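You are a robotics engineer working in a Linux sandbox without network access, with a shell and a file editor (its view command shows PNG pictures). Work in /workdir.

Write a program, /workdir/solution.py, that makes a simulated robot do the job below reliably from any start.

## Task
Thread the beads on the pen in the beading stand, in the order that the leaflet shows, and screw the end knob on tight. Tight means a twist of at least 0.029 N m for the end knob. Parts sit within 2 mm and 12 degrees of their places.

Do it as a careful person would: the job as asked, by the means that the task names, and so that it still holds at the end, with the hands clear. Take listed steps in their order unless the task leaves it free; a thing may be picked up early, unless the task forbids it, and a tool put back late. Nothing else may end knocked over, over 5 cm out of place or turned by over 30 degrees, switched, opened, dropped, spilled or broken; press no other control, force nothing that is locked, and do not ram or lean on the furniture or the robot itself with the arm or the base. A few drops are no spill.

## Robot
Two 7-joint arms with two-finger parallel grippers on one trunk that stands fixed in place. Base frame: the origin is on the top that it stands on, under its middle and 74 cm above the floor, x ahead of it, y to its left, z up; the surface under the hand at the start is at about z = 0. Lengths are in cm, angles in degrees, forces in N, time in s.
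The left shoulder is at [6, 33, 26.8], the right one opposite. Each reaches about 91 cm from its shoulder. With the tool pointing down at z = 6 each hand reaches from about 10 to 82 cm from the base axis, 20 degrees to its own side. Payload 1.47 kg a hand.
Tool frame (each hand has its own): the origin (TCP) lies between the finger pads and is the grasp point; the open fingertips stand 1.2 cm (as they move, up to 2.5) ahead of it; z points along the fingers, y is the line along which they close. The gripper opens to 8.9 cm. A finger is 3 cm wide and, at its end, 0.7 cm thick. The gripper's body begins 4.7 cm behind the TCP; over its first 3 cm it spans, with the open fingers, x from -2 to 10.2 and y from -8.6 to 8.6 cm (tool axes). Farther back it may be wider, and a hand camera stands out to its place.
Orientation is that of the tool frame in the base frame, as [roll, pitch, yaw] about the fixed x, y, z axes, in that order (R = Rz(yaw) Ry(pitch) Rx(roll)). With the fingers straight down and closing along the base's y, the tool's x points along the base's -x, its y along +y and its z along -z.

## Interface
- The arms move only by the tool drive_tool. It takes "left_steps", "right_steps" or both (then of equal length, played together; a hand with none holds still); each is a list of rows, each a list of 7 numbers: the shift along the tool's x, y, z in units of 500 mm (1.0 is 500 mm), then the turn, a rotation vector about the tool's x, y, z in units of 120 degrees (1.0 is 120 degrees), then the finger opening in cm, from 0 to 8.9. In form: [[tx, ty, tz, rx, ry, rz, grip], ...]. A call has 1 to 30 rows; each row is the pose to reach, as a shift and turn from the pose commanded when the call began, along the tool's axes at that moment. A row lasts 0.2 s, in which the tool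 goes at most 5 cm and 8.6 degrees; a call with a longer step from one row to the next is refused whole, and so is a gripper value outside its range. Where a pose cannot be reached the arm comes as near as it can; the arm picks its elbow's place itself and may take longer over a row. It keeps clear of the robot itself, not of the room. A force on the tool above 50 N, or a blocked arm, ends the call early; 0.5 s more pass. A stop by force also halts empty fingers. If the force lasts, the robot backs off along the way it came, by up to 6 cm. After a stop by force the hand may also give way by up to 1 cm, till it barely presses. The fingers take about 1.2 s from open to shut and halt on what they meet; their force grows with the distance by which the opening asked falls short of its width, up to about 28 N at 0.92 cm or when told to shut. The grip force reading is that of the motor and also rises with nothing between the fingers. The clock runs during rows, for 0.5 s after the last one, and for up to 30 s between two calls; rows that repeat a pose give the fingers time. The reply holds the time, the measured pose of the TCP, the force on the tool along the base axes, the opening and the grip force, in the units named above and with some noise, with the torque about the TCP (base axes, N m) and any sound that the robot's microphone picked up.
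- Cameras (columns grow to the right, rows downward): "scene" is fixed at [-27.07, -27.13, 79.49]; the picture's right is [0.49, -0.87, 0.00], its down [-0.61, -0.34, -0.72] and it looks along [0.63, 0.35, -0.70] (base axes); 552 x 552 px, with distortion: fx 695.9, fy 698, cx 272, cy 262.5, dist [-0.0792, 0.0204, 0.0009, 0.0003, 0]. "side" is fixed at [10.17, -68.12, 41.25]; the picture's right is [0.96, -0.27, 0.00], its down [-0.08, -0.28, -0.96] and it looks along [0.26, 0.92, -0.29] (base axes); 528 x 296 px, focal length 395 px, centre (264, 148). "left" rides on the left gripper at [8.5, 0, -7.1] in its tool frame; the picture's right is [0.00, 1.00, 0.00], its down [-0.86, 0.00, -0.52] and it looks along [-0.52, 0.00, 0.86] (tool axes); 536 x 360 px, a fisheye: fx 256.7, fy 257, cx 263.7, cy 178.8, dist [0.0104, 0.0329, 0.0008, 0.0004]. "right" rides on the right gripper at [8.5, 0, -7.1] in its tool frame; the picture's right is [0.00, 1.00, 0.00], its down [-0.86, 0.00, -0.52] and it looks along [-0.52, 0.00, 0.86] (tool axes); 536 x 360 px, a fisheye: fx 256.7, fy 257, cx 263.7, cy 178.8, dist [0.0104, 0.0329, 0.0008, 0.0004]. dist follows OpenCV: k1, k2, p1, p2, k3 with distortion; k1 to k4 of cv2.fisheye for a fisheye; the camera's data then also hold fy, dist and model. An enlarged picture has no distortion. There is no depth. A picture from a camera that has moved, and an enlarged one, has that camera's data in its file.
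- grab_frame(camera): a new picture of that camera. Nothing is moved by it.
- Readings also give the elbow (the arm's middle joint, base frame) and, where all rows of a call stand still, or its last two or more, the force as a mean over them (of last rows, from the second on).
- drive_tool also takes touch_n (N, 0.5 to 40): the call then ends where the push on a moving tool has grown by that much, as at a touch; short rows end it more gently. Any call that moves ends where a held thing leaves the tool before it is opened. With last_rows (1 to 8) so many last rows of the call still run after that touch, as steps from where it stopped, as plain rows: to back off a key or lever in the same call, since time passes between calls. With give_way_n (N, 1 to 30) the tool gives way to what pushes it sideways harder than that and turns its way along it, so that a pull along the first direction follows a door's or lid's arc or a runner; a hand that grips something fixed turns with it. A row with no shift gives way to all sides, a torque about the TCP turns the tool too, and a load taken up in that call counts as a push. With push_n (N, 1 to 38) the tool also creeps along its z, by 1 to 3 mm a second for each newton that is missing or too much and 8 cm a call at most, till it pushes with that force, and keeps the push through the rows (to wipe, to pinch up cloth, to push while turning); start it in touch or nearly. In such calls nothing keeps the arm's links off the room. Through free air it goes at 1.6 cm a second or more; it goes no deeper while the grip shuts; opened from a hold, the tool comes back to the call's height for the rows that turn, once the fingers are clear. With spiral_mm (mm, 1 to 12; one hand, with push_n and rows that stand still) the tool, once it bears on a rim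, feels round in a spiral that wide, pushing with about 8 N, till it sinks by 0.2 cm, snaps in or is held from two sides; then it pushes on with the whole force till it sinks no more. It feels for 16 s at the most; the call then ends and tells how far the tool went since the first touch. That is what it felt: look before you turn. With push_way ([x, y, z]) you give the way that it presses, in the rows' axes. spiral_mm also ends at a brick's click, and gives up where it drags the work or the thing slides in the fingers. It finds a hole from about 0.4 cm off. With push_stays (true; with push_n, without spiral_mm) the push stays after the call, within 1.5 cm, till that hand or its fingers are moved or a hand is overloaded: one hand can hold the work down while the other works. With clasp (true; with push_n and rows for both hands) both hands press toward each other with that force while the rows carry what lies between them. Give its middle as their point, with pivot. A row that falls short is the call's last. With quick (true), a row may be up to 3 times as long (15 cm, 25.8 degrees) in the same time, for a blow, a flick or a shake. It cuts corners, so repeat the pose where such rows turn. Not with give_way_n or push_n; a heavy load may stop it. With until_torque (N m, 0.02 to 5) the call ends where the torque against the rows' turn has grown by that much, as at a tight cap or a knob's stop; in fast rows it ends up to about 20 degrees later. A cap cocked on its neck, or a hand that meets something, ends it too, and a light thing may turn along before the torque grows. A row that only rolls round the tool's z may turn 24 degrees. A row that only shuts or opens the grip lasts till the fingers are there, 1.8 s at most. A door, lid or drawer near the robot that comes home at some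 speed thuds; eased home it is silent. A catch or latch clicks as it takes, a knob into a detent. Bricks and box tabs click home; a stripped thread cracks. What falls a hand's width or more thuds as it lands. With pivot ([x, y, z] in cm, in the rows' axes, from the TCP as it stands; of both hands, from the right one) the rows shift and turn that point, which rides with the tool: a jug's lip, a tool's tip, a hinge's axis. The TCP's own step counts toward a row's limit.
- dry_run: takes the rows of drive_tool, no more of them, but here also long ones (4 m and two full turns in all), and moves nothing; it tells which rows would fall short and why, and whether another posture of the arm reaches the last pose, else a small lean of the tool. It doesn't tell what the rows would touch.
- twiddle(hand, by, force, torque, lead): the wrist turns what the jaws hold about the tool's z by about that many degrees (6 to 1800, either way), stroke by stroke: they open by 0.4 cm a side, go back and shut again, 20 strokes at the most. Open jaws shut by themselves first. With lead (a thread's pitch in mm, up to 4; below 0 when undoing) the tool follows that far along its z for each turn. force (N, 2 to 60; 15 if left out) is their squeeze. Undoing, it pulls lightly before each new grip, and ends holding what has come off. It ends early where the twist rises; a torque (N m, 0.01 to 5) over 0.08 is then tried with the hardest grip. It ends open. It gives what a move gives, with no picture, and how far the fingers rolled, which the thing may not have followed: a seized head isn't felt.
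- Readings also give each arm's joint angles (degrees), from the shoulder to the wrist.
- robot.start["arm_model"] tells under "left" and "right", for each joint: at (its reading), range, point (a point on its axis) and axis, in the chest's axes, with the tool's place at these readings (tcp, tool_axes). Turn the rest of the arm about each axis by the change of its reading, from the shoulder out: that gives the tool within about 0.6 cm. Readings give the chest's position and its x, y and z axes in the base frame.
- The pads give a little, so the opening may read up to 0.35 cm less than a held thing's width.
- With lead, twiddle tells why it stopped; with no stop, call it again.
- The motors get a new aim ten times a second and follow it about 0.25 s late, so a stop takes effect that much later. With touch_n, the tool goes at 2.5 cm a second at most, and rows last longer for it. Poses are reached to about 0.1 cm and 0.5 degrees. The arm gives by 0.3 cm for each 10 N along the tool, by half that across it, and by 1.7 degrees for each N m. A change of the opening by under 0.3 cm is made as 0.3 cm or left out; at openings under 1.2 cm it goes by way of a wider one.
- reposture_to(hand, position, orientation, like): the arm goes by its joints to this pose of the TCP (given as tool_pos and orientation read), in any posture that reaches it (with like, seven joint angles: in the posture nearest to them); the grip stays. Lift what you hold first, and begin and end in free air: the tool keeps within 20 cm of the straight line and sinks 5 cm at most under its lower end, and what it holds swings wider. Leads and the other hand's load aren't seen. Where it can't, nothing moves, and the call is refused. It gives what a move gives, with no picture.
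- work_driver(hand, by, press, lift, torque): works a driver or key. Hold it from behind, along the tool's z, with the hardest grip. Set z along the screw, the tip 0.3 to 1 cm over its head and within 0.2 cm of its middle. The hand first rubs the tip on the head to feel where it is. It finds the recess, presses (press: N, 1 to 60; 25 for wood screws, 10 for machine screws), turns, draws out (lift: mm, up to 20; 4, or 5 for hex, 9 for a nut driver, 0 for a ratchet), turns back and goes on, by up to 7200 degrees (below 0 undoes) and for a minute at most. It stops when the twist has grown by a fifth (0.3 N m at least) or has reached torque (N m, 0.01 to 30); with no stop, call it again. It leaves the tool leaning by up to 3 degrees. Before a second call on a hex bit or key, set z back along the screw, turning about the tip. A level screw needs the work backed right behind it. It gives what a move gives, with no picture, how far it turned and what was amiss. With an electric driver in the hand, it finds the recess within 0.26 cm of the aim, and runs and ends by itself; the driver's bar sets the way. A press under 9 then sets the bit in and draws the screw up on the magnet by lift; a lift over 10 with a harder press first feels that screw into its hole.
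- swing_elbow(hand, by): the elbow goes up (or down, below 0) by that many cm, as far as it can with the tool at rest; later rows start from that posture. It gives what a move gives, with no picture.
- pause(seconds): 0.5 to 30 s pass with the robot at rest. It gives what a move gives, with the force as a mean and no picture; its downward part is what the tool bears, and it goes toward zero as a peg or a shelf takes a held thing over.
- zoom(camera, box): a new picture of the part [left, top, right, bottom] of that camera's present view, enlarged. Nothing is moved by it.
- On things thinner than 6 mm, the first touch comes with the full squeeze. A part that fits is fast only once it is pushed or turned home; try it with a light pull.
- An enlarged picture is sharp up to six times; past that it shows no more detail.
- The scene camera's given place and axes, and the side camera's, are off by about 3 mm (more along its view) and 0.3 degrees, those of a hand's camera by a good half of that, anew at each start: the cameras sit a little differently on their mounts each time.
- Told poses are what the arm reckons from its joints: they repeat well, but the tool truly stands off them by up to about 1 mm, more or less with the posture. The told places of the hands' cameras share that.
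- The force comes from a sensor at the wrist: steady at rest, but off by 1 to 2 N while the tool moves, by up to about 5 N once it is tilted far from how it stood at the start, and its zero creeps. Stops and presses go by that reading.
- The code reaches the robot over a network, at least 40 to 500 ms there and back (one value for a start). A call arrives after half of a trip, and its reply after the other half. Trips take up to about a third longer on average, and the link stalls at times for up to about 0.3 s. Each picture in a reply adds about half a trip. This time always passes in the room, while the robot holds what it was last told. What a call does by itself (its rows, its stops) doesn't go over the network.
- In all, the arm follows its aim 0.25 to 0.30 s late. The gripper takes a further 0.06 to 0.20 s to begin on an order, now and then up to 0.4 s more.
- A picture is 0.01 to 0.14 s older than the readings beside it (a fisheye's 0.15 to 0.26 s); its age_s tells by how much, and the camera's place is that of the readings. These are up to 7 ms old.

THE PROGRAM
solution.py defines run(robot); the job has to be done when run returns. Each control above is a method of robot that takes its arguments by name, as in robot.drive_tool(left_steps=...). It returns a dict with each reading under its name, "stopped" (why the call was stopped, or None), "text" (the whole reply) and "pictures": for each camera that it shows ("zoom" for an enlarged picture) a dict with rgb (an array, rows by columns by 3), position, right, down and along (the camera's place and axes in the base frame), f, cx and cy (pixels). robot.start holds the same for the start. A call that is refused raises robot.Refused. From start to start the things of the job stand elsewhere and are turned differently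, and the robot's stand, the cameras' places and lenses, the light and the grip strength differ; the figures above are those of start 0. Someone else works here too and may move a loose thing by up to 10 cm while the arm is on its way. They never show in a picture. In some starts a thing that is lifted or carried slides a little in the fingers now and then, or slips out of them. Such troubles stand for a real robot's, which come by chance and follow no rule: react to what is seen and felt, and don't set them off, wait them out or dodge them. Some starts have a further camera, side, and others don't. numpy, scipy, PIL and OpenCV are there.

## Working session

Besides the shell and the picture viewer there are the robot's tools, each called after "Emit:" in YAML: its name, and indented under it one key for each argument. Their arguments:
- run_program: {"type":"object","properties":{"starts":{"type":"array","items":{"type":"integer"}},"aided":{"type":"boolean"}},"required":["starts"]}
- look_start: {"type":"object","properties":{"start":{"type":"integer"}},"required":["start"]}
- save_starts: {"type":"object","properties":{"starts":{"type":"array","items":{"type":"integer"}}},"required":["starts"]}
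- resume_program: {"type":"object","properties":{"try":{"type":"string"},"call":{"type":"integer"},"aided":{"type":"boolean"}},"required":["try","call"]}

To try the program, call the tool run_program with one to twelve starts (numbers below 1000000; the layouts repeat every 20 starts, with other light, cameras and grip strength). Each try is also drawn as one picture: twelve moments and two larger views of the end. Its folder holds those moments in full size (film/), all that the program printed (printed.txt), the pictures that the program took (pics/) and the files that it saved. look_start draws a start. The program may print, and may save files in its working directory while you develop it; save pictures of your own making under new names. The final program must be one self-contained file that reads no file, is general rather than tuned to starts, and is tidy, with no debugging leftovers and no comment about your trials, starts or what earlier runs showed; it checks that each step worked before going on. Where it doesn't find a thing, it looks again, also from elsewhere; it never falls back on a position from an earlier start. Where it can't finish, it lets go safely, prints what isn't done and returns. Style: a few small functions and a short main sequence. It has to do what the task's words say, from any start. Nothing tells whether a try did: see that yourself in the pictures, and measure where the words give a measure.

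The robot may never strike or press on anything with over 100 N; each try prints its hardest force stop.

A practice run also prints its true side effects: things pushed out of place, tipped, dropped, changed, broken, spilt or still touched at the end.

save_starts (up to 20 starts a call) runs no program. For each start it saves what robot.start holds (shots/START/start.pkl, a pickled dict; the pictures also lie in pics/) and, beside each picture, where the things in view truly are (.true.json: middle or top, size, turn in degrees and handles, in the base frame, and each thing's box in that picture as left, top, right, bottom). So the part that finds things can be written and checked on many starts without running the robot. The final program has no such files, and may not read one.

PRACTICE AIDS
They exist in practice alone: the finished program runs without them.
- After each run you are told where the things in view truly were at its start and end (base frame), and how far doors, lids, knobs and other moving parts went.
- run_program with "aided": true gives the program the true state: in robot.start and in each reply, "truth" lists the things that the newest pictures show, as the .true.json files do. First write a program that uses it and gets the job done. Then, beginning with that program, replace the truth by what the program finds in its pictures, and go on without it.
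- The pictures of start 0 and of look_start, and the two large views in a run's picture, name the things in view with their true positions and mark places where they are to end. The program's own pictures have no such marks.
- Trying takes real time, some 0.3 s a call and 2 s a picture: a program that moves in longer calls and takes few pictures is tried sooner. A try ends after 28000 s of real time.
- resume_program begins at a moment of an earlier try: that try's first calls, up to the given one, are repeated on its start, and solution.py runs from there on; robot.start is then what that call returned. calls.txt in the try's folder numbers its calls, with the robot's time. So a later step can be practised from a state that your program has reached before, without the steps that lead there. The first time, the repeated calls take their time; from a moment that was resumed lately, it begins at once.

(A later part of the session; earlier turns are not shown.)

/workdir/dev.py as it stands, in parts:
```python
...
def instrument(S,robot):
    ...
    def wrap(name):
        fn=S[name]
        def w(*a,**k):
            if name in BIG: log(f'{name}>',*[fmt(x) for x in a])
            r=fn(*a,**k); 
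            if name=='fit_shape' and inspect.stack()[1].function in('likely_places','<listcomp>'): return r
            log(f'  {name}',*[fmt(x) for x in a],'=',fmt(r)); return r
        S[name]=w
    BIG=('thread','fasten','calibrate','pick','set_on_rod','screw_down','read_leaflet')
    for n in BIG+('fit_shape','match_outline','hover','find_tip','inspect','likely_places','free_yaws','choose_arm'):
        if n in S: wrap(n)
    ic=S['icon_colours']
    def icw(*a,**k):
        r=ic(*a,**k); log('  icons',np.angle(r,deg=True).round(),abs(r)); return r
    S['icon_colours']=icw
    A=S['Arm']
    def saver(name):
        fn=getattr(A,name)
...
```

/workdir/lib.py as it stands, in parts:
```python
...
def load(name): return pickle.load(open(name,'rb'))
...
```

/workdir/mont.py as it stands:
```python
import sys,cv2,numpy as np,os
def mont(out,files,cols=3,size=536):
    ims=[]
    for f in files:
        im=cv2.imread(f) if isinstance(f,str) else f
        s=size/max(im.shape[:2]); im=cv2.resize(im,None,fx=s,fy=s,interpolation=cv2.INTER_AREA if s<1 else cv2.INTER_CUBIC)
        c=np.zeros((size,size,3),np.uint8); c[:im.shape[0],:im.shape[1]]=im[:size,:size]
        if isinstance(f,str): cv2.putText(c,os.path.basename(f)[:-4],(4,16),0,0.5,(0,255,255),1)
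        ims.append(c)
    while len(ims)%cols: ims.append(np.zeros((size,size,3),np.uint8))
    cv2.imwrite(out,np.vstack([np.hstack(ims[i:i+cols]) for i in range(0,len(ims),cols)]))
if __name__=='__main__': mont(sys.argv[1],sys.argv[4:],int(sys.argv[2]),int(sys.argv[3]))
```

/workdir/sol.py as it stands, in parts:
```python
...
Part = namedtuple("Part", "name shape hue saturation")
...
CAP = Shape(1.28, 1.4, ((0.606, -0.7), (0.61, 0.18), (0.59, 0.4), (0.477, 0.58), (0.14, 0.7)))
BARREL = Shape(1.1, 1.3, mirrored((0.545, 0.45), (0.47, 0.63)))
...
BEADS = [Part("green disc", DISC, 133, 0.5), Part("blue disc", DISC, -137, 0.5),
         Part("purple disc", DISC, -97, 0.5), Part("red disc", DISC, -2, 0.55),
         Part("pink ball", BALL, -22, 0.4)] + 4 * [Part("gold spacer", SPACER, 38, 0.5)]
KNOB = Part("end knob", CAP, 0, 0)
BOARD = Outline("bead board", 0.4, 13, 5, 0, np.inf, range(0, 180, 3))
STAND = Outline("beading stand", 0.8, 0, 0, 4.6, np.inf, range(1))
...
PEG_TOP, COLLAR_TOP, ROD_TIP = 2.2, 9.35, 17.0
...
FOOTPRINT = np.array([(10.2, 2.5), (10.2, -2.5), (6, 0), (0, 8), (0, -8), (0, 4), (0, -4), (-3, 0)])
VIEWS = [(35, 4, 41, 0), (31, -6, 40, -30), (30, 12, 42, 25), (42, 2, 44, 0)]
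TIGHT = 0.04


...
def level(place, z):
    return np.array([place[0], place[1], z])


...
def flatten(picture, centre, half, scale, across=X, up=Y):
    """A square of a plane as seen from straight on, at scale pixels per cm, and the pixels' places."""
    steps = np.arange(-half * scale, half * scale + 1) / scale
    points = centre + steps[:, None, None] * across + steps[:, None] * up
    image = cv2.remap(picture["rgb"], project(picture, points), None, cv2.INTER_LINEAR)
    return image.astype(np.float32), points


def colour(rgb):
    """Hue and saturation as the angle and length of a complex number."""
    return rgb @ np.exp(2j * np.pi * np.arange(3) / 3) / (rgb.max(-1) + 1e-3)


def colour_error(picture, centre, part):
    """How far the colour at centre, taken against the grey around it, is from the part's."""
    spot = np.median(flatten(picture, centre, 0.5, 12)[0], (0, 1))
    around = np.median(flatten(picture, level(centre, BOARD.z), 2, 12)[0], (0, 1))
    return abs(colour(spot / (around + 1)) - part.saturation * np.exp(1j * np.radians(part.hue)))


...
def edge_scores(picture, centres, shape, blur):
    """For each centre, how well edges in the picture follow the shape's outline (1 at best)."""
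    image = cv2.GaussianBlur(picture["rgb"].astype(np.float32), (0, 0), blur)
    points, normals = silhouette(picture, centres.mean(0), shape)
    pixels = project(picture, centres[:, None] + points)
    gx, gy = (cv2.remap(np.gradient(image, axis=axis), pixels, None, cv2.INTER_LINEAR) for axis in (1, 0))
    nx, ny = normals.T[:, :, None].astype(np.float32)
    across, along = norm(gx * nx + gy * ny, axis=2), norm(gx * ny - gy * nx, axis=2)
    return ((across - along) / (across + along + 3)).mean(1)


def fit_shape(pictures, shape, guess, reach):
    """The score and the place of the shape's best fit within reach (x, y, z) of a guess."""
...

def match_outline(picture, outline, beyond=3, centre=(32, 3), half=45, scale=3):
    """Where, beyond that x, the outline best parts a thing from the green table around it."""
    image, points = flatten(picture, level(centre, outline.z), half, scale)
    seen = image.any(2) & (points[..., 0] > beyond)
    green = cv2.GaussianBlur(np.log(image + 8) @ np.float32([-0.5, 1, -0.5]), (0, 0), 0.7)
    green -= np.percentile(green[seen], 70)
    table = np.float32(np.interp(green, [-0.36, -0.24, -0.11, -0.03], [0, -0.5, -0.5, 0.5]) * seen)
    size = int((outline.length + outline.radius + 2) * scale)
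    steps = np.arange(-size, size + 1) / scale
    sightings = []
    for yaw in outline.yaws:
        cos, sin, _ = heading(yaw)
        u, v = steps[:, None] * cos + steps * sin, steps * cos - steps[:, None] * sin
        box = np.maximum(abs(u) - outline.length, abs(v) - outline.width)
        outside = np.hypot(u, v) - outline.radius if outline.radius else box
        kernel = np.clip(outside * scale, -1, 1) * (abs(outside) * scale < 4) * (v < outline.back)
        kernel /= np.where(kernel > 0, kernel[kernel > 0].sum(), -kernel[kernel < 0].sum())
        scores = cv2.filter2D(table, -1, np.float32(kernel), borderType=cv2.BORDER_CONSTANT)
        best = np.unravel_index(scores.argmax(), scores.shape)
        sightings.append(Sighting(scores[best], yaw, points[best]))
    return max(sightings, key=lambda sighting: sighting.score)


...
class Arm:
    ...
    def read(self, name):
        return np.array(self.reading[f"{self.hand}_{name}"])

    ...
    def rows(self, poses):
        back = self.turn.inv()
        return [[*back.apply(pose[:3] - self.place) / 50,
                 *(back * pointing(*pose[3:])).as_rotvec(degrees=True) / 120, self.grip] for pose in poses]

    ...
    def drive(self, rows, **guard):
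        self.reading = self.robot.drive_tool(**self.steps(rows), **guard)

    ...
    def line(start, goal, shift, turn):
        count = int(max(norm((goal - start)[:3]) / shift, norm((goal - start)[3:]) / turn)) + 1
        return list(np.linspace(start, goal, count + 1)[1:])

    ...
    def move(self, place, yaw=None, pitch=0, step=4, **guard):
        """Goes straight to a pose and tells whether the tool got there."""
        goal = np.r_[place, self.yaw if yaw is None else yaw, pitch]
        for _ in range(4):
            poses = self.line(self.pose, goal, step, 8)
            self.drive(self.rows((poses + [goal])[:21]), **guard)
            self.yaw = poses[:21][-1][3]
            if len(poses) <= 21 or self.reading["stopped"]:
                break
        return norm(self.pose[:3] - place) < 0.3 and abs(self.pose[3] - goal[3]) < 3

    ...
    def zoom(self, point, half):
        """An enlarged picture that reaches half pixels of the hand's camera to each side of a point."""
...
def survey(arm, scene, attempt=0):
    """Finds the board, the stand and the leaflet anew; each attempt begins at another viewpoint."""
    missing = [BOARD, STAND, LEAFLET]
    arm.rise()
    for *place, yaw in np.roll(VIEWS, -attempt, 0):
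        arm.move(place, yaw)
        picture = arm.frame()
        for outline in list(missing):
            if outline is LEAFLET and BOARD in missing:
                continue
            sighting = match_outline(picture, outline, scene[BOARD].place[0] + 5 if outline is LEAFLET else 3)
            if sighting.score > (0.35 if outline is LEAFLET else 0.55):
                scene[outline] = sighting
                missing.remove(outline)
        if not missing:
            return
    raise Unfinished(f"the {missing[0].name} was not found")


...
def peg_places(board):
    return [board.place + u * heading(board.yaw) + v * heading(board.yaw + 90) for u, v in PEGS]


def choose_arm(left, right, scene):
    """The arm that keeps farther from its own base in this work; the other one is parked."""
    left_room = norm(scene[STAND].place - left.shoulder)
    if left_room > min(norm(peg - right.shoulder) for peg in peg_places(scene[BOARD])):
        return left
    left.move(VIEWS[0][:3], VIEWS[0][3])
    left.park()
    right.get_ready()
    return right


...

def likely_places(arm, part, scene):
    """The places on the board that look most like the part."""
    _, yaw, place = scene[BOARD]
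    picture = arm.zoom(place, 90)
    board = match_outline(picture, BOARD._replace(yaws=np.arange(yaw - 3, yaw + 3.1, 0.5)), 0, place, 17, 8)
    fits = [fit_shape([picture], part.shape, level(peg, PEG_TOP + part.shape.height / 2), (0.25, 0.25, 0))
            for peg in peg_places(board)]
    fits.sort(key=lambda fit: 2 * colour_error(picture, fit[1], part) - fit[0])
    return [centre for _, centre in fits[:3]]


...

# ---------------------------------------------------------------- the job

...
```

```bash
cd /workdir && L=runs/019_start41/log.txt; head -95 $L | cut -c1-200; echo ...; grep -n "fasten>" $L; tail -3 $L
```

```text
    pic z/001___init__ ()
    pic z/002___init__ ()
    #3 drive r t2.5 [43.39, -32.97, 42.01] [179.9, 0.0, -180.0] F [0.1, 0.1, 0.5] Tz 0.0 op 8.88 j [  82  -40  -50  101  -30  105 -149]  
    #4 repos r t6.2 [24.97, -57.94, 43.95] [-179.9, -0.1, 0.0] F [0.6, -0.1, 0.6] Tz 0.01 op 8.88 j [ 27 -48 -40 105 -31 112 -15]  
    #5 drive l t7.7 [33.85, 19.61, 42.03] [180.0, 0.1, 180.0] F [0.0, 0.6, 0.4] Tz -0.01 op 8.88 j [  62  -33  -23  112  -12   99 -140]  
    #6 repos l t12.3 [29.97, 7.98, 42.01] [-179.8, -0.2, -0.1] F [0.1, 0.7, 0.4] Tz 0.0 op 8.88 j [ 40 -23   5 107   2  95  44]  
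read_leaflet>  
    #7 drive l t13.8 [35.04, 4.05, 40.98] [179.8, 0.1, 0.3] F [-0.2, 0.6, 0.7] Tz -0.01 op 8.88 j [ 39 -11   5  99   1  92  44]  
    pic z/003_survey ()
  match_outline  bead board 3 = (0.792 75 [14.    1.67  0.4 ])
  match_outline  beading stand 3 = (0.789 0 [18.33 23.    0.8 ])
  match_outline  leaflet 19.000 = (0.568 -69 [34.33 11.    0.  ])
    #10 drive l t19.9 [21.91, 2.23, 41.01] [179.9, 30.0, -150.2] F [-0.3, -0.1, 1.4] Tz -0.01 op 8.88 j [ 64 -20  15 110 -24  98 -74]  
    pic z/004_read_leaflet ([42.74 14.23 20.  ] 165)
  icons [ 139.   34. -133.   32.  -22.   34. -104.   33.   -9.] [0.36 0.4  0.49 0.37 0.49 0.4  0.38 0.39 0.49]
  read_leaflet   = (green disc gold spacer blue disc gold spacer pink ball gold spacer purple disc gold spacer red disc)
    #12 drive l t25.5 [35.01, 4.01, 40.99] [-179.9, -0.1, -0.1] F [-0.2, 0.4, 0.5] Tz -0.01 op 8.88 j [ 37 -11   7  99   1  92  44]  
    #13 drive l t26.8 [35.03, 4.05, 42.0] [179.6, 0.1, -0.2] F [0.2, 0.8, 0.4] Tz 0.0 op 8.88 j [ 37 -11   7  97   2  94  43]  
    #14 repos l t29.8 [25.06, 57.97, 43.97] [-179.9, 0.0, 0.0] F [0.0, 0.6, 0.7] Tz -0.01 op 8.88 j [ 32 -51 -40 104 -34 115 -12]  
    #15 repos r t32.0 [29.95, -7.88, 41.95] [179.8, -0.1, 0.1] F [-0.3, -0.2, 0.2] Tz 0.01 op 8.88 j [ 40 -22   4 107   2  95  45]  
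  choose_arm    = 
    #16 drive r t34.0 [30.06, -7.97, 42.03] [-179.9, 0.0, 0.0] F [0.1, -0.6, 0.3] Tz 0.0 op 3.17 j [ 40 -22   4 107   2  95  44]  
calibrate>  
    #18 drive r t38.2 [18.34, 22.91, 23.85] [179.8, 0.2, 2.6] F [0.2, -0.1, 0.3] Tz 0.0 op 3.17 j [ 56  22  26  89 -10  72  81]  
  hover  [18.33 23.   13.  ]  None = True
    #19 drive r t40.3 [18.35, 20.08, 24.09] [-179.8, 0.0, 2.7] F [0.1, -0.3, 0.6] Tz 0.01 op 3.17 j [54 15 26 98 -7 69 79]  
    pic z/005_find_tip ([18.33 23.   16.  ] 45)
    #21 drive r t42.2 [18.21, 25.94, 23.9] [179.9, -0.4, 2.6] F [0.0, -0.2, 0.0] Tz -0.01 op 3.17 j [ 60  28  26  80 -12  75  83]  
    pic z/006_find_tip ([18.33 23.   16.  ] 45)
  fit_shape ( ) ROD [18.33 23.   17.  ] (1 1 0.500) = (0.634 [18.27 22.63 16.96])
  find_tip   = [18.27 22.63 16.96]
    #24 drive r t46.6 [18.36, 22.99, 24.03] [180.0, -0.1, 77.6] F [0.1, 0.2, 0.5] Tz 0.01 op 3.17 j [ 47  24  38  89 -15  72  10]  
  hover  [18.33 23.   13.  ]  2.580 = True
    #25 drive r t47.8 [21.25, 22.33, 24.04] [180.0, -0.1, 77.5] F [0.0, 0.1, 0.3] Tz 0.0 op 3.17 j [ 45  24  37  89 -15  72   6]  
    pic z/007_find_tip ([18.33 23.   16.  ] 45)
    #27 drive r t49.8 [15.4, 23.73, 24.05] [-179.8, 0.4, 77.4] F [0.3, -0.3, 0.3] Tz 0.0 op 3.17 j [ 50  25  38  88 -15  73  13]  
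    pic z/008_find_tip ([18.33 23.   16.  ] 45)
  fit_shape ( ) ROD [18.33 23.   17.  ] (1 1 0.500) = (0.500 [17.95 22.68 16.89])
  find_tip   2.580 = [17.95 22.68 16.89]
  calibrate   = None
thread>  green disc 9.350 
pick>  green disc 
    #29 drive r t52.5 [15.42, 23.72, 24.05] [-179.8, 0.4, 77.4] F [0.2, -0.2, 0.3] Tz 0.01 op 2.88 j [ 50  25  38  88 -15  73  13]  
    #30 drive r t55.5 [35.01, 3.91, 40.95] [-179.7, -0.2, 0.0] F [-0.2, -0.2, 0.0] Tz 0.01 op 2.88 j [30  0 22 87  0 93 52]  
    pic z/009_survey ()
  match_outline  bead board 3 = (0.837 75 [14.    1.33  0.4 ])
  match_outline  beading stand 3 = (0.879 0 [18.   22.67  0.8 ])
  match_outline  leaflet 19.000 = (0.708 -69 [34.33 10.33  0.  ])
    pic z/010_likely_places ([14.    1.33  0.4 ] 90)
  match_outline  bead board 0 [14.    1.33  0.4 ] 17 8 = (0.706 76.500 [14.12  1.08  0.4 ])
  likely_places  green disc  = ([15.91 -1.42  2.58] [18.77 10.86  2.58] [14.63 -5.54  2.58])
    #34 drive r t59.9 [15.87, -1.46, 23.98] [179.7, 0.2, 27.4] F [-0.3, -0.1, 0.4] Tz 0.0 op 2.88 j [ 44 -31  25 141  13  68  33]  
  hover  [15.91 -1.42  4.  ]  = True
    #35 drive r t67.0 [15.89, -1.33, 9.07] [-180.0, -0.1, 27.9] F [-0.2, 0.1, 0.8] Tz 0.02 op 2.88 j [ 42 -14  32 155  13  38  36]  
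    pic z/011_inspect ([15.91 -1.42  2.58] 45)
  fit_shape () DISC [15.91 -1.42  2.58] (0.500 0.500 0) = (0.579 [15.82 -1.34  2.58])
  fit_shape () SPACER [15.91 -1.42  2.45] (0.500 0.500 0) = (0.253 [15.58 -1.51  2.45])
  fit_shape () BALL [15.91 -1.42  3.09] (0.500 0.500 0) = (0.092 [16.28 -1.44  3.09])
  fit_shape () CAP [15.91 -1.42  2.9 ] (0.500 0.500 0) = (0.229 [15.96 -1.28  2.9 ])
  fit_shape () BARREL [15.91 -1.42  2.85] (0.500 0.500 0) = (0.255 [15.94 -1.14  2.85])
  inspect  green disc [15.91 -1.42  2.58] = [15.82 -1.34  2.58]
    #37 drive r t68.8 [15.79, -1.31, 7.0] [-179.6, 0.2, 27.3] F [-0.1, -0.1, 0.3] Tz 0.0 op 2.88 j [ 41 -10  33 156  11  32  37]  
    #38 drive r t71.3 [15.84, -1.42, 3.98] [179.7, 0.2, 27.8] F [-0.1, -0.3, 0.3] Tz 0.01 op 2.88 j [ 39  -3  35 157   4  26  42]  
    #39 drive r t72.9 [15.87, -1.35, 3.98] [179.9, 0.0, 27.8] F [-0.2, -0.4, 0.5] Tz 0.01 op 1.51 j [ 39  -3  35 157   4  26  42]  
    #40 drive r t75.0 [15.82, -1.33, 5.99] [179.9, 0.0, 27.8] F [0.1, 0.1, 0.1] Tz -0.01 op 1.51 j [ 40  -8  34 157   9  30  39]  
    #41 drive r t77.1 [15.86, -1.42, 24.02] [179.9, 0.0, 27.3] F [-0.5, 0.1, 0.4] Tz 0.01 op 1.51 j [ 43 -31  26 141  14  68  33]  
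  pick  green disc  = 1.405
set_on_rod>  green disc 1.405 13.200 
    #43 drive r t80.1 [17.91, 22.76, 24.04] [-179.7, 0.1, -12.0] F [0.0, -0.1, 0.3] Tz 0.0 op 1.51 j [ 46  23  39  90 -15  72 100]  
  hover  [18.   22.67 13.  ]  None = True
    #44 drive r t81.4 [17.36, 19.67, 23.96] [179.9, 0.0, -12.2] F [0.4, 0.0, 0.2] Tz 0.01 op 1.51 j [ 42  16  40  99 -11  69  98]  
    pic z/012_find_tip ([18.   22.67 16.  ] 45)
    #46 drive r t83.3 [18.64, 25.63, 24.09] [-180.0, 0.0, -12.2] F [0.3, -0.4, 0.7] Tz 0.0 op 1.51 j [ 50  30  38  80 -18  76 101]  
    pic z/013_find_tip ([18.   22.67 16.  ] 45)
  fit_shape ( ) ROD [18.   22.67 17.  ] (1 1 0.500) = (0.565 [18.02 22.45 17.01])
  find_tip   = [18.02 22.45 17.01]
    #48 drive r t85.7 [18.07, 22.38, 21.97] [-180.0, 0.1, -12.2] F [0.3, 0.0, 0.5] Tz 0.01 op 1.51 j [ 46  23  39  93 -15  69 100]  
    pic z/014_set_on_rod ([18.07 22.38 20.56] 40)
  fit_shape () DISC [18.07 22.38 20.56] (0.700 0.700 0.700) = (0.622 [17.99 22.38 20.5 ])
    #50 drive r t88.5 [18.09, 22.46, 19.57] [179.9, 0.0, -12.2] F [0.0, -0.1, 0.2] Tz 0.0 op 1.51 j [ 46  25  38  96 -16  66 101]  
    #51 drive r t93.5 [18.12, 22.5, 13.45] [179.9, 0.0, -12.2] F [-0.1, 0.0, 0.3] Tz 0.0 op 1.51 j [ 47  29  36 100 -19  57 102]  
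    #52 drive r t94.8 [18.09, 22.42, 13.28] [-180.0, 0.0, -12.2] F [-0.1, -0.1, 0.1] Tz 0.01 op 1.51 j [ 47  28  36 101 -19  57 103]  
  set_on_rod  green disc 1.405 13.200  = [18.02 22.45 17.01]
    #53 drive r t96.3 [18.08, 22.42, 13.27] [-180.0, 0.0, -12.2] F [-0.1, -0.1, 0.1] Tz 0.01 op 3.19 j [ 47  28  36 101 -19  57 103]  
    #54 drive r t97.8 [18.05, 22.41, 21.01] [-180.0, 0.1, -12.2] F [0.2, 0.0, 0.2] Tz 0.02 op 3.19 j [ 47  24  38  94 -15  67 100]  
    pic z/015_thread ([18.02 22.45  9.72] 45)
  fit_shape () DISC [18.02 22.45  9.72] (0.400 0.400 0.150) = (0.601 [18.   22.44  9.6 ])
  thread  green disc 9.350  = None
thread>  gold spacer 10.100 
pick>  gold spacer 
    #56 drive r t99.6 [18.05, 22.41, 20.96] [-180.0, 0.1, -12.2] F [0.2, 0.0, 0.2] Tz 0.02 op 2.59 j [ 47  24  38  94 -15  67 100]  
    #57 drive r t100.9 [18.07, 22.38, 24.02] [-180.0, 0.0, -12.2] F [0.2, 0.0, 0.1] Tz 0.0 op 2.59 j [ 47  22  38  91 -14  72  99]  
    #58 drive r t103.6 [34.94, 4.0, 41.05] [-179.9, -0.4, 0.3] F [-0.2, 0.1, 0.1] Tz 0.0 op 2.59 j [24  0 29 86  0 93 52]  
    pic z/016_survey ()
  match_outline  bead board 3 = (0.841 75 [14.    1.33  0.4 ])
...
497:fasten>  
    #358 drive r t658.6 [14.47, -9.44, 23.97] [180.0, 0.0, 10.5] F [0.1, 0.4, 0.4] Tz 0.0 op 3.19 j [ 20 -60  36 150  31  85  27]  
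    #359 drive r t660.3 [14.56, -9.34, 32.05] [179.8, 0.1, 10.0] F [-0.5, 0.5, 0.5] Tz 0.0 op 3.19 j [ 18 -57  30 137  25  95  28]  
END calls 359 pics 93 real 501
```

```bash
cd /workdir && L=runs/019_start41/log.txt; sed -n '/fasten>/,$p' $L | grep -v "^    #\|match_out" | head -50 | cut -c1-200; grep STOP $L | head; ls runs/019_start41/z/*.jpg | tail -22
```

```text
fasten>  
pick>  end knob 
    pic z/074_survey ()
    pic z/075_likely_places ([14.    1.33  0.4 ] 90)
  likely_places  end knob  = ([18.93 10.81  2.9 ] [16.86  2.65  2.9 ] [14.8  -5.53  2.9 ])
  hover  [18.93 10.81  4.85]  = True
    pic z/076_inspect ([18.93 10.81  2.9 ] 45)
  fit_shape () DISC [18.93 10.81  2.58] (0.500 0.500 0) = (0.200 [18.76 10.76  2.58])
  fit_shape () SPACER [18.93 10.81  2.45] (0.500 0.500 0) = (0.467 [18.57 10.53  2.45])
  fit_shape () BALL [18.93 10.81  3.09] (0.500 0.500 0) = (0.110 [18.36 10.74  3.09])
  fit_shape () CAP [18.93 10.81  2.9 ] (0.500 0.500 0) = (0.383 [18.94 10.86  2.9 ])
  fit_shape () BARREL [18.93 10.81  2.85] (0.500 0.500 0) = (0.225 [18.68 10.67  2.85])
  inspect  end knob [18.93 10.81  2.9 ] = None
  hover  [16.86  2.65  4.85]  = True
    pic z/077_inspect ([16.86  2.65  2.9 ] 45)
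  fit_shape () DISC [16.86  2.65  2.58] (0.500 0.500 0) = (0.348 [16.7   2.69  2.58])
  fit_shape () SPACER [16.86  2.65  2.45] (0.500 0.500 0) = (0.510 [16.61  2.42  2.45])
  fit_shape () BALL [16.86  2.65  3.09] (0.500 0.500 0) = (0.135 [16.82  3.17  3.09])
  fit_shape () CAP [16.86  2.65  2.9 ] (0.500 0.500 0) = (0.299 [16.79  2.61  2.9 ])
  fit_shape () BARREL [16.86  2.65  2.85] (0.500 0.500 0) = (0.809 [16.95  2.71  2.85])
  inspect  end knob [16.86  2.65  2.9 ] = None
  hover  [14.8  -5.53  4.85]  = True
    pic z/078_inspect ([14.8  -5.53  2.9 ] 45)
  fit_shape () DISC [14.8  -5.53  2.58] (0.500 0.500 0) = (0.214 [14.71 -5.63  2.58])
  fit_shape () SPACER [14.8  -5.53  2.45] (0.500 0.500 0) = (0.298 [14.47 -5.52  2.45])
  fit_shape () BALL [14.8  -5.53  3.09] (0.500 0.500 0) = (0.123 [14.58 -5.42  3.09])
  fit_shape () CAP [14.8  -5.53  2.9 ] (0.500 0.500 0) = (0.191 [14.92 -5.49  2.9 ])
  fit_shape () BARREL [14.8  -5.53  2.85] (0.500 0.500 0) = (0.339 [14.91 -5.43  2.85])
  inspect  end knob [14.8  -5.53  2.9 ] = None
    pic z/079_survey ()
    pic z/080_likely_places ([14.33  1.33  0.4 ] 90)
  likely_places  end knob  = ([18.87 10.94  2.9 ] [16.8   2.76  2.9 ] [14.75 -5.44  2.9 ])
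  hover  [18.87 10.94  4.85]  = True
    pic z/081_inspect ([18.87 10.94  2.9 ] 45)
  fit_shape () DISC [18.87 10.94  2.58] (0.500 0.500 0) = (0.170 [18.52 10.48  2.58])
  fit_shape () SPACER [18.87 10.94  2.45] (0.500 0.500 0) = (0.461 [18.57 10.51  2.45])
  fit_shape () BALL [18.87 10.94  3.09] (0.500 0.500 0) = (0.101 [18.37 10.65  3.09])
  fit_shape () CAP [18.87 10.94  2.9 ] (0.500 0.500 0) = (0.397 [18.94 10.86  2.9 ])
  fit_shape () BARREL [18.87 10.94  2.85] (0.500 0.500 0) = (0.219 [18.67 10.65  2.85])
  inspect  end knob [18.87 10.94  2.9 ] = None
  hover  [16.8   2.76  4.85]  = True
    pic z/082_inspect ([16.8   2.76  2.9 ] 45)
  fit_shape () DISC [16.8   2.76  2.58] (0.500 0.500 0) = (0.343 [16.68  2.7   2.58])
  fit_shape () SPACER [16.8   2.76  2.45] (0.500 0.500 0) = (0.519 [16.61  2.42  2.45])
  fit_shape () BALL [16.8   2.76  3.09] (0.500 0.500 0) = (0.135 [16.68  3.1   3.09])
  fit_shape () CAP [16.8   2.76  2.9 ] (0.500 0.500 0) = (0.292 [16.78  2.61  2.9 ])
  fit_shape () BARREL [16.8   2.76  2.85] (0.500 0.500 0) = (0.812 [16.92  2.72  2.85])
  inspect  end knob [16.8   2.76  2.9 ] = None
  hover  [14.75 -5.44  4.85]  = True
    pic z/083_inspect ([14.75 -5.44  2.9 ] 45)
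runs/019_start41/z/072_set_on_rod.jpg
runs/019_start41/z/073_thread.jpg
runs/019_start41/z/074_survey.jpg
runs/019_start41/z/075_likely_places.jpg
runs/019_start41/z/076_inspect.jpg
runs/019_start41/z/077_inspect.jpg
runs/019_start41/z/078_inspect.jpg
runs/019_start41/z/079_survey.jpg
runs/019_start41/z/080_likely_places.jpg
runs/019_start41/z/081_inspect.jpg
runs/019_start41/z/082_inspect.jpg
runs/019_start41/z/083_inspect.jpg
runs/019_start41/z/084_survey.jpg
runs/019_start41/z/085_likely_places.jpg
runs/019_start41/z/086_inspect.jpg
runs/019_start41/z/087_inspect.jpg
runs/019_start41/z/088_inspect.jpg
runs/019_start41/z/089_survey.jpg
runs/019_start41/z/090_likely_places.jpg
runs/019_start41/z/091_inspect.jpg
runs/019_start41/z/092_inspect.jpg
runs/019_start41/z/093_inspect.jpg
```

```bash
cd /workdir && d=runs/019_start41/z; python mont.py v/a.png 4 480 $d/003*.jpg $d/004*.jpg $d/010*.jpg $d/075*.jpg $d/076*.jpg $d/077*.jpg $d/078*.jpg $d/073*.jpg;  grep "fit_shape\|find_tip " runs/019_start41/log.txt | grep -v "0.500 0.500 0)" | cut -c1-150 | head -50
```

```text
    pic z/005_find_tip ([18.33 23.   16.  ] 45)
    pic z/006_find_tip ([18.33 23.   16.  ] 45)
  fit_shape ( ) ROD [18.33 23.   17.  ] (1 1 0.500) = (0.634 [18.27 22.63 16.96])
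  find_tip   = [18.27 22.63 16.96]
    pic z/007_find_tip ([18.33 23.   16.  ] 45)
    pic z/008_find_tip ([18.33 23.   16.  ] 45)
  fit_shape ( ) ROD [18.33 23.   17.  ] (1 1 0.500) = (0.500 [17.95 22.68 16.89])
  find_tip   2.580 = [17.95 22.68 16.89]
    pic z/012_find_tip ([18.   22.67 16.  ] 45)
    pic z/013_find_tip ([18.   22.67 16.  ] 45)
  fit_shape ( ) ROD [18.   22.67 17.  ] (1 1 0.500) = (0.565 [18.02 22.45 17.01])
  find_tip   = [18.02 22.45 17.01]
  fit_shape () DISC [18.07 22.38 20.56] (0.700 0.700 0.700) = (0.622 [17.99 22.38 20.5 ])
  fit_shape () DISC [18.02 22.45  9.72] (0.400 0.400 0.150) = (0.601 [18.   22.44  9.6 ])
    pic z/019_find_tip ([18.   22.67 16.  ] 45)
    pic z/020_find_tip ([18.   22.67 16.  ] 45)
  fit_shape ( ) ROD [18.   22.67 17.  ] (1 1 0.500) = (0.527 [18.05 22.43 17.06])
  find_tip   = [18.05 22.43 17.06]
  fit_shape () SPACER [18.1  22.45 20.51] (0.700 0.700 0.700) = (0.534 [18.01 22.43 20.5 ])
  fit_shape () SPACER [18.05 22.43 10.35] (0.400 0.400 0.150) = (0.603 [18.05 22.48 10.55])
    pic z/028_find_tip ([18.   22.67 16.  ] 45)
    pic z/029_find_tip ([18.   22.67 16.  ] 45)
  fit_shape ( ) ROD [18.   22.67 17.  ] (1 1 0.500) = (0.552 [18.06 22.44 17.04])
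  find_tip   = [18.06 22.44 17.04]
  fit_shape () DISC [18.05 22.36 20.59] (0.700 0.700 0.700) = (0.514 [17.99 22.35 20.56])
  fit_shape () DISC [18.06 22.44 10.97] (0.400 0.400 0.150) = (0.685 [18.04 22.45 11.  ])
    pic z/035_find_tip ([18.   22.67 16.  ] 45)
    pic z/036_find_tip ([18.   22.67 16.  ] 45)
  fit_shape ( ) ROD [18.   22.67 17.  ] (1 1 0.500) = (0.482 [18.04 22.47 16.87])
  find_tip   = [18.04 22.47 16.87]
  fit_shape () SPACER [18.02 22.37 20.37] (0.700 0.700 0.700) = (0.559 [17.95 22.36 20.27])
  fit_shape () SPACER [18.04 22.47 11.6 ] (0.400 0.400 0.150) = (0.623 [18.01 22.45 11.68])
    pic z/042_find_tip ([18.   22.67 16.  ] 45)
    pic z/043_find_tip ([18.   22.67 16.  ] 45)
  fit_shape ( ) ROD [18.   22.67 17.  ] (1 1 0.500) = (0.512 [18.04 22.49 17.04])
  find_tip   = [18.04 22.49 17.04]
  fit_shape () BALL [18.   22.45 21.12] (0.700 0.700 0.700) = (0.541 [18.16 22.39 21.16])
  fit_shape () BALL [18.04 22.49 12.74] (0.400 0.400 0.150) = (0.683 [17.93 22.47 12.67])
    pic z/049_find_tip ([18.   22.67 16.  ] 45)
    pic z/050_find_tip ([18.   22.67 16.  ] 45)
  fit_shape ( ) ROD [18.   22.67 17.  ] (1 1 0.500) = (0.505 [18.02 22.49 17.07])
  find_tip   = [18.02 22.49 17.07]
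  fit_shape () SPACER [18.02 22.44 20.48] (0.700 0.700 0.700) = (0.469 [18.08 22.39 20.6 ])
  fit_shape () SPACER [18.02 22.49 13.88] (0.400 0.400 0.150) = (0.579 [17.94 22.47 13.9 ])
    pic z/056_find_tip ([18.   22.67 16.  ] 45)
    pic z/057_find_tip ([18.   22.67 16.  ] 45)
  fit_shape ( ) ROD [18.   22.67 17.  ] (1 1 0.500) = (0.551 [18.06 22.41 17.04])
  find_tip   = [18.06 22.41 17.04]
  fit_shape () DISC [18.09 22.39 20.58] (0.700 0.700 0.700) = (0.581 [17.99 22.37 20.54])
  fit_shape () DISC [18.06 22.41 14.5 ] (0.400 0.400 0.150) = (0.678 [18.04 22.44 14.62])
```

View /workdir/v/a.png

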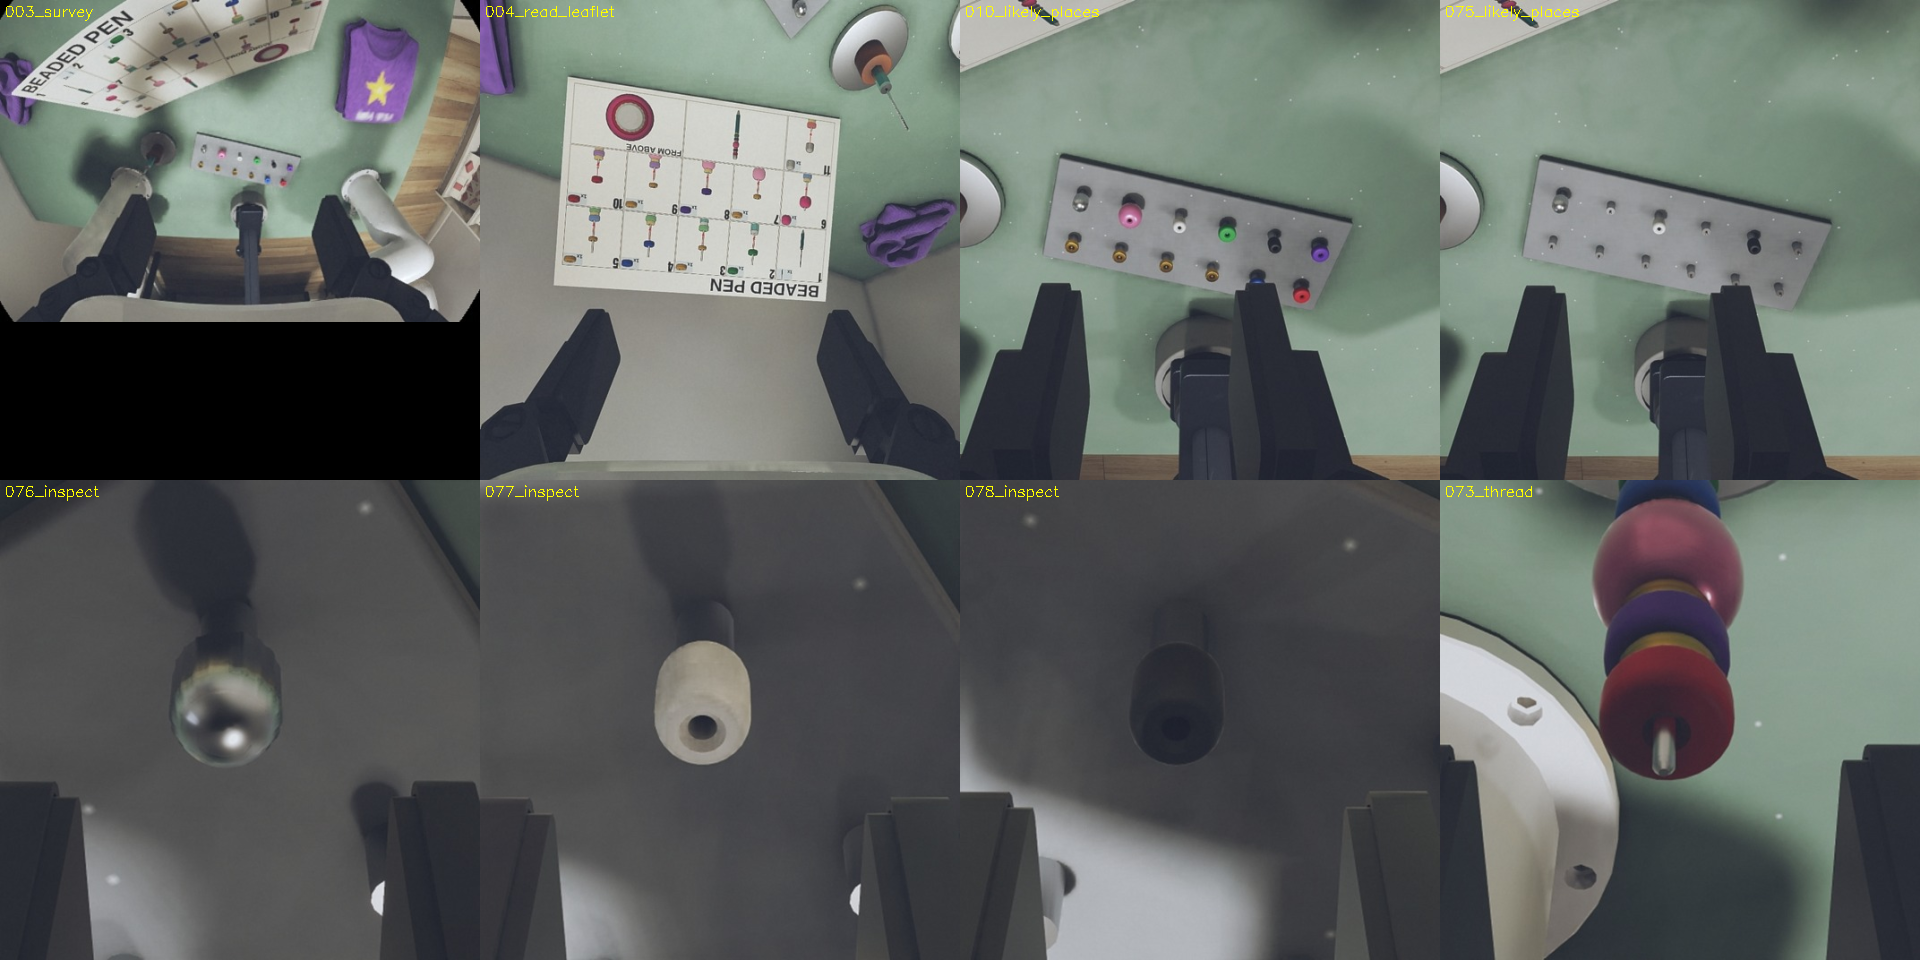

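```bash
cd /workdir && python - <<'EOF'
s=open('sol.py').read()
s=s.replace('''KNOB = Part("end knob", CAP, 0, 0)
''','''KNOB, SPARE = Part("end knob", CAP, 0, 0), Part("white or black barrel", BARREL, 0, 0)
''')
s=s.replace('''VIEWS = [(35, 4, 41, 0), (31, -6, 40, -30), (30, 12, 42, 25), (42, 2, 44, 0)]
''','''VIEWS = [(12, 8, 41, 0), (8, -2, 40, -30), (7, 14, 42, 25), (18, 6, 45, 0)]
''')
s=s.replace('''    return ((across - along) / (across + along + 3)).mean(1)''','''    return ((across - along) / (across + along + 0.025 * image.mean())).mean(1)''')
a=s.index('def likely_places'); b=s.index('# ---------------------------------------------------------------- the job')
s=s[:a]+'''def likeness(picture, part, peg, reach):
    """How much the thing on a peg looks like the part: by shape and colour, by shape alone, and its place."""
    score, centre = fit_shape([picture], part.shape, level(peg, PEG_TOP + part.shape.height / 2), (reach, reach, 0))
    return score - 2 * colour_error(picture, centre, part), score, centre


def likely_places(arm, part, scene):
    """The places on the board that look most like the part."""
    _, yaw, place = scene[BOARD]
    picture = arm.zoom(place, 90)
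    board = match_outline(picture, BOARD._replace(yaws=np.arange(yaw - 3, yaw + 3.1, 0.5)), 0, place, 17, 8)
    fits = sorted((likeness(picture, part, peg, 0.25) for peg in peg_places(board)), key=lambda fit: -fit[0])
    return [centre for _, _, centre in fits[:3]]


def inspect(arm, part, guess):
    """The exact place of the part as seen from near by, or None if something else lies there."""
    picture = arm.zoom(guess, 45)
    fits = {other: likeness(picture, other, guess, 0.5) for other in {*BEADS, KNOB, SPARE}}
    _, score, centre = fits[part]
    return centre if score > 0.28 and max(fits, key=lambda other: fits[other][0]) == part else None


'''+s[b:]
s=s.replace('''    for *place, yaw in np.roll(VIEWS, -attempt, 0):
        arm.move(place, yaw)
''','''    for *offset, yaw in np.roll(VIEWS, -attempt, 0):
        arm.move(level(scene[BOARD].place if BOARD in scene else WORK_AREA, 0) + offset, yaw)
''')
s=s.replace("centre=(32, 3), half=45","centre=WORK_AREA, half=45")
s=s.replace('''TIGHT = 0.04
''','''WORK_AREA = (23, -3)
TIGHT = 0.04
''')
s=s.replace('''    left.move(VIEWS[0][:3], VIEWS[0][3])
''','''    left.move(left.place)
''')
s=s.replace('''            poses = self.line(self.pose, goal, step, 8)
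            self.drive(self.rows((poses + [goal])[:21]), **guard)
            self.yaw = poses[:21][-1][3]
            if len(poses) <= 21 or self.reading["stopped"]:
''','''            poses = self.line(self.pose, goal, step, 6)
            self.drive(self.rows((poses + [goal])[:29]), **guard)
            self.yaw = poses[:29][-1][3]
            if len(poses) <= 29 or self.reading["stopped"]:
''')
open('sol.py','w').write(s)
d=open('dev.py').read()
d=d.replace("in('likely_places','<listcomp>'): return r","in('likeness',): return r\n            if name=='likeness' and a[3]<.3: return r")
d=d.replace("'free_yaws',","'free_yaws','likeness',")
open('dev.py','w').write(d)
EOF
cat > t4.py <<'EOF'
from lib import load
import glob,time,re,sys
from sol import *
np.set_printoptions(suppress=True,precision=2,linewidth=220)
K=BEADS[:6]+[KNOB,SPARE]
for f in sorted(glob.glob(sys.argv[1])):
    c=load(f); g=c['args'][0] if 'args' in c else c['P']
    r=[likeness(c,p,g,.5) for p in K]; o=np.argsort([-x[0] for x in r])
    b=r[o[0]]; spot = np.median(flatten(c, b[2], 0.5, 12)[0], (0, 1)); ar=np.median(flatten(c, level(b[2], BOARD.z), 2, 12)[0], (0, 1)); col=colour(spot/(ar+1))
    print(f[5:-4],[f'{K[i].name[:6]} {r[i][0]:.2f} {r[i][1]:.2f}' for i in o[:3]],round(np.angle(col,deg=True)),round(abs(col),2))
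EOF
python t4.py 'runs/019*/z/*inspect.pkl'; python t4.py 'runs/016*/z/*part[02469].pkl' | awk 'NR%2'
```

```text
019_start41/z/011_inspect ['green  0.52 0.66', 'white  -0.54 0.30', 'end kn -0.59 0.27'] 133 0.43
019_start41/z/018_inspect ['gold s 0.42 0.64', 'end kn -0.10 0.31', 'white  -0.31 0.34'] 33 0.4
019_start41/z/025_inspect ['purple 0.32 0.61', 'blue d -0.03 0.61', 'end kn -0.40 0.29'] -97 0.36
019_start41/z/026_inspect ['white  0.31 0.53', 'end kn 0.03 0.25', 'blue d -0.45 0.31'] -136 0.11
019_start41/z/027_inspect ['blue d 0.57 0.73', 'purple 0.06 0.73', 'white  -0.51 0.35'] -139 0.42
019_start41/z/034_inspect ['gold s 0.56 0.64', 'red di -0.42 0.22', 'white  -0.55 0.34'] 37 0.54
019_start41/z/041_inspect ['pink b 0.59 0.75', 'red di 0.07 0.41', 'end kn -0.39 0.41'] -11 0.41
019_start41/z/048_inspect ['gold s 0.59 0.67', 'red di -0.39 0.19', 'white  -0.46 0.40'] 33 0.49
019_start41/z/055_inspect ['purple 0.28 0.62', 'blue d -0.04 0.62', 'end kn -0.31 0.30'] -96 0.33
019_start41/z/062_inspect ['gold s 0.53 0.64', 'end kn 0.16 0.34', 'red di -0.45 0.19'] 32 0.5
019_start41/z/069_inspect ['red di 0.52 0.69', 'pink b -0.09 0.16', 'gold s -0.44 0.30'] -7 0.47
019_start41/z/076_inspect ['end kn 0.24 0.43', 'white  0.18 0.32', 'gold s -0.44 0.52'] 81 0.1
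019_start41/z/077_inspect ['white  0.55 0.84', 'end kn 0.05 0.32', 'gold s -0.23 0.53'] 49 0.14
019_start41/z/078_inspect ['white  0.16 0.39', 'end kn -0.00 0.22', 'blue d -0.55 0.24'] -132 0.11
019_start41/z/081_inspect ['end kn 0.30 0.44', 'white  0.20 0.24', 'gold s -0.45 0.51'] 74 0.07
019_start41/z/082_inspect ['white  0.54 0.84', 'end kn 0.05 0.31', 'gold s -0.20 0.54'] 50 0.15
019_start41/z/083_inspect ['white  0.22 0.40', 'end kn 0.01 0.22', 'blue d -0.55 0.25'] -134 0.09
019_start41/z/086_inspect ['end kn 0.24 0.44', 'white  0.21 0.32', 'gold s -0.44 0.52'] 85 0.1
019_start41/z/087_inspect ['white  0.55 0.85', 'end kn 0.04 0.32', 'gold s -0.21 0.54'] 45 0.15
019_start41/z/088_inspect ['white  0.26 0.56', 'end kn -0.10 0.22', 'blue d -0.43 0.28'] -129 0.15
019_start41/z/091_inspect ['end kn 0.22 0.43', 'white  0.15 0.32', 'gold s -0.45 0.50'] 65 0.1
019_start41/z/092_inspect ['white  0.58 0.84', 'end kn 0.03 0.31', 'gold s -0.20 0.52'] 49 0.13
019_start41/z/093_inspect ['white  0.12 0.15', 'end kn 0.09 0.13', 'pink b -0.61 0.17'] 60 0.01
016_start21/z/008_part0 ['green  0.57 0.68', 'white  -0.73 0.35', 'end kn -0.76 0.31'] 128 0.53
016_start21/z/026_part2 ['blue d 0.50 0.71', 'purple -0.05 0.71', 'white  -0.84 0.37'] -136 0.6
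016_start21/z/044_part4 ['pink b 0.60 0.66', 'red di -0.07 0.36', 'end kn -0.48 0.27'] -21 0.37
016_start21/z/062_part6 ['purple 0.59 0.66', 'blue d -0.09 0.66', 'white  -0.69 0.35'] -94 0.52
016_start21/z/089_part9 ['end kn 0.27 0.39', 'white  0.18 0.27', 'gold s -0.35 0.51'] 77 0.06
016_start25/z/008_part0 ['green  0.53 0.60', 'white  -0.65 0.31', 'end kn -0.66 0.28'] 133 0.47
016_start32/z/008_part0 ['green  0.55 0.59', 'pink b -0.61 0.14', 'white  -0.65 0.31'] 131 0.49
016_start32/z/026_part2 ['blue d 0.51 0.66', 'purple -0.05 0.66', 'white  -0.56 0.31'] -141 0.43
016_start32/z/044_part4 ['pink b 0.29 0.45', 'red di -0.24 0.30', 'white  -0.44 0.21'] -29 0.34
016_start32/z/062_part6 ['purple 0.42 0.64', 'blue d -0.06 0.64', 'white  -0.50 0.31'] -93 0.4
016_start32/z/089_part9 ['end kn 0.18 0.33', 'white  0.13 0.27', 'pink b -0.62 0.17'] -166 0.07
016_start37/z/008_part0 ['green  0.56 0.65', 'white  -0.73 0.32', 'end kn -0.78 0.29'] 131 0.54
016_start37/z/026_part2 ['blue d 0.39 0.63', 'purple -0.14 0.63', 'white  -0.89 0.34'] -135 0.62
016_start37/z/044_part4 ['pink b 0.44 0.55', 'red di -0.23 0.23', 'white  -0.47 0.23'] -17 0.36
016_start37/z/062_part6 ['purple 0.43 0.58', 'blue d -0.09 0.58', 'pink b -0.55 0.18'] -95 0.42
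016_start37/z/089_part9 ['end kn 0.26 0.32', 'white  0.17 0.25', 'gold s -0.56 0.41'] 124 0.03
```

```bash
cd /workdir && python - <<'EOF'
s=open('sol.py').read()
s=s.replace("return score - 2 * colour_error(picture, centre, part), score, centre","return score - 2 * max(colour_error(picture, centre, part), 0.13), score, centre")
s=s.replace("score > 0.28 and max(fits","score > 0.22 and max(fits")
s=s.replace('DISC, -97, 0.5)','DISC, -98, 0.43)')
open('sol.py','w').write(s)
EOF
python t4.py 'runs/019*/z/0[789]*inspect.pkl' | head -4
```

```text
019_start41/z/076_inspect ['end kn 0.17 0.43', 'white  0.06 0.32', 'gold s -0.44 0.52'] 81 0.1
019_start41/z/077_inspect ['white  0.55 0.84', 'end kn 0.05 0.32', 'gold s -0.23 0.53'] 49 0.14
019_start41/z/078_inspect ['white  0.13 0.39', 'end kn -0.04 0.22', 'purple -0.46 0.24'] -132 0.11
019_start41/z/081_inspect ['end kn 0.18 0.44', 'white  -0.02 0.24', 'gold s -0.45 0.51'] 74 0.07
```

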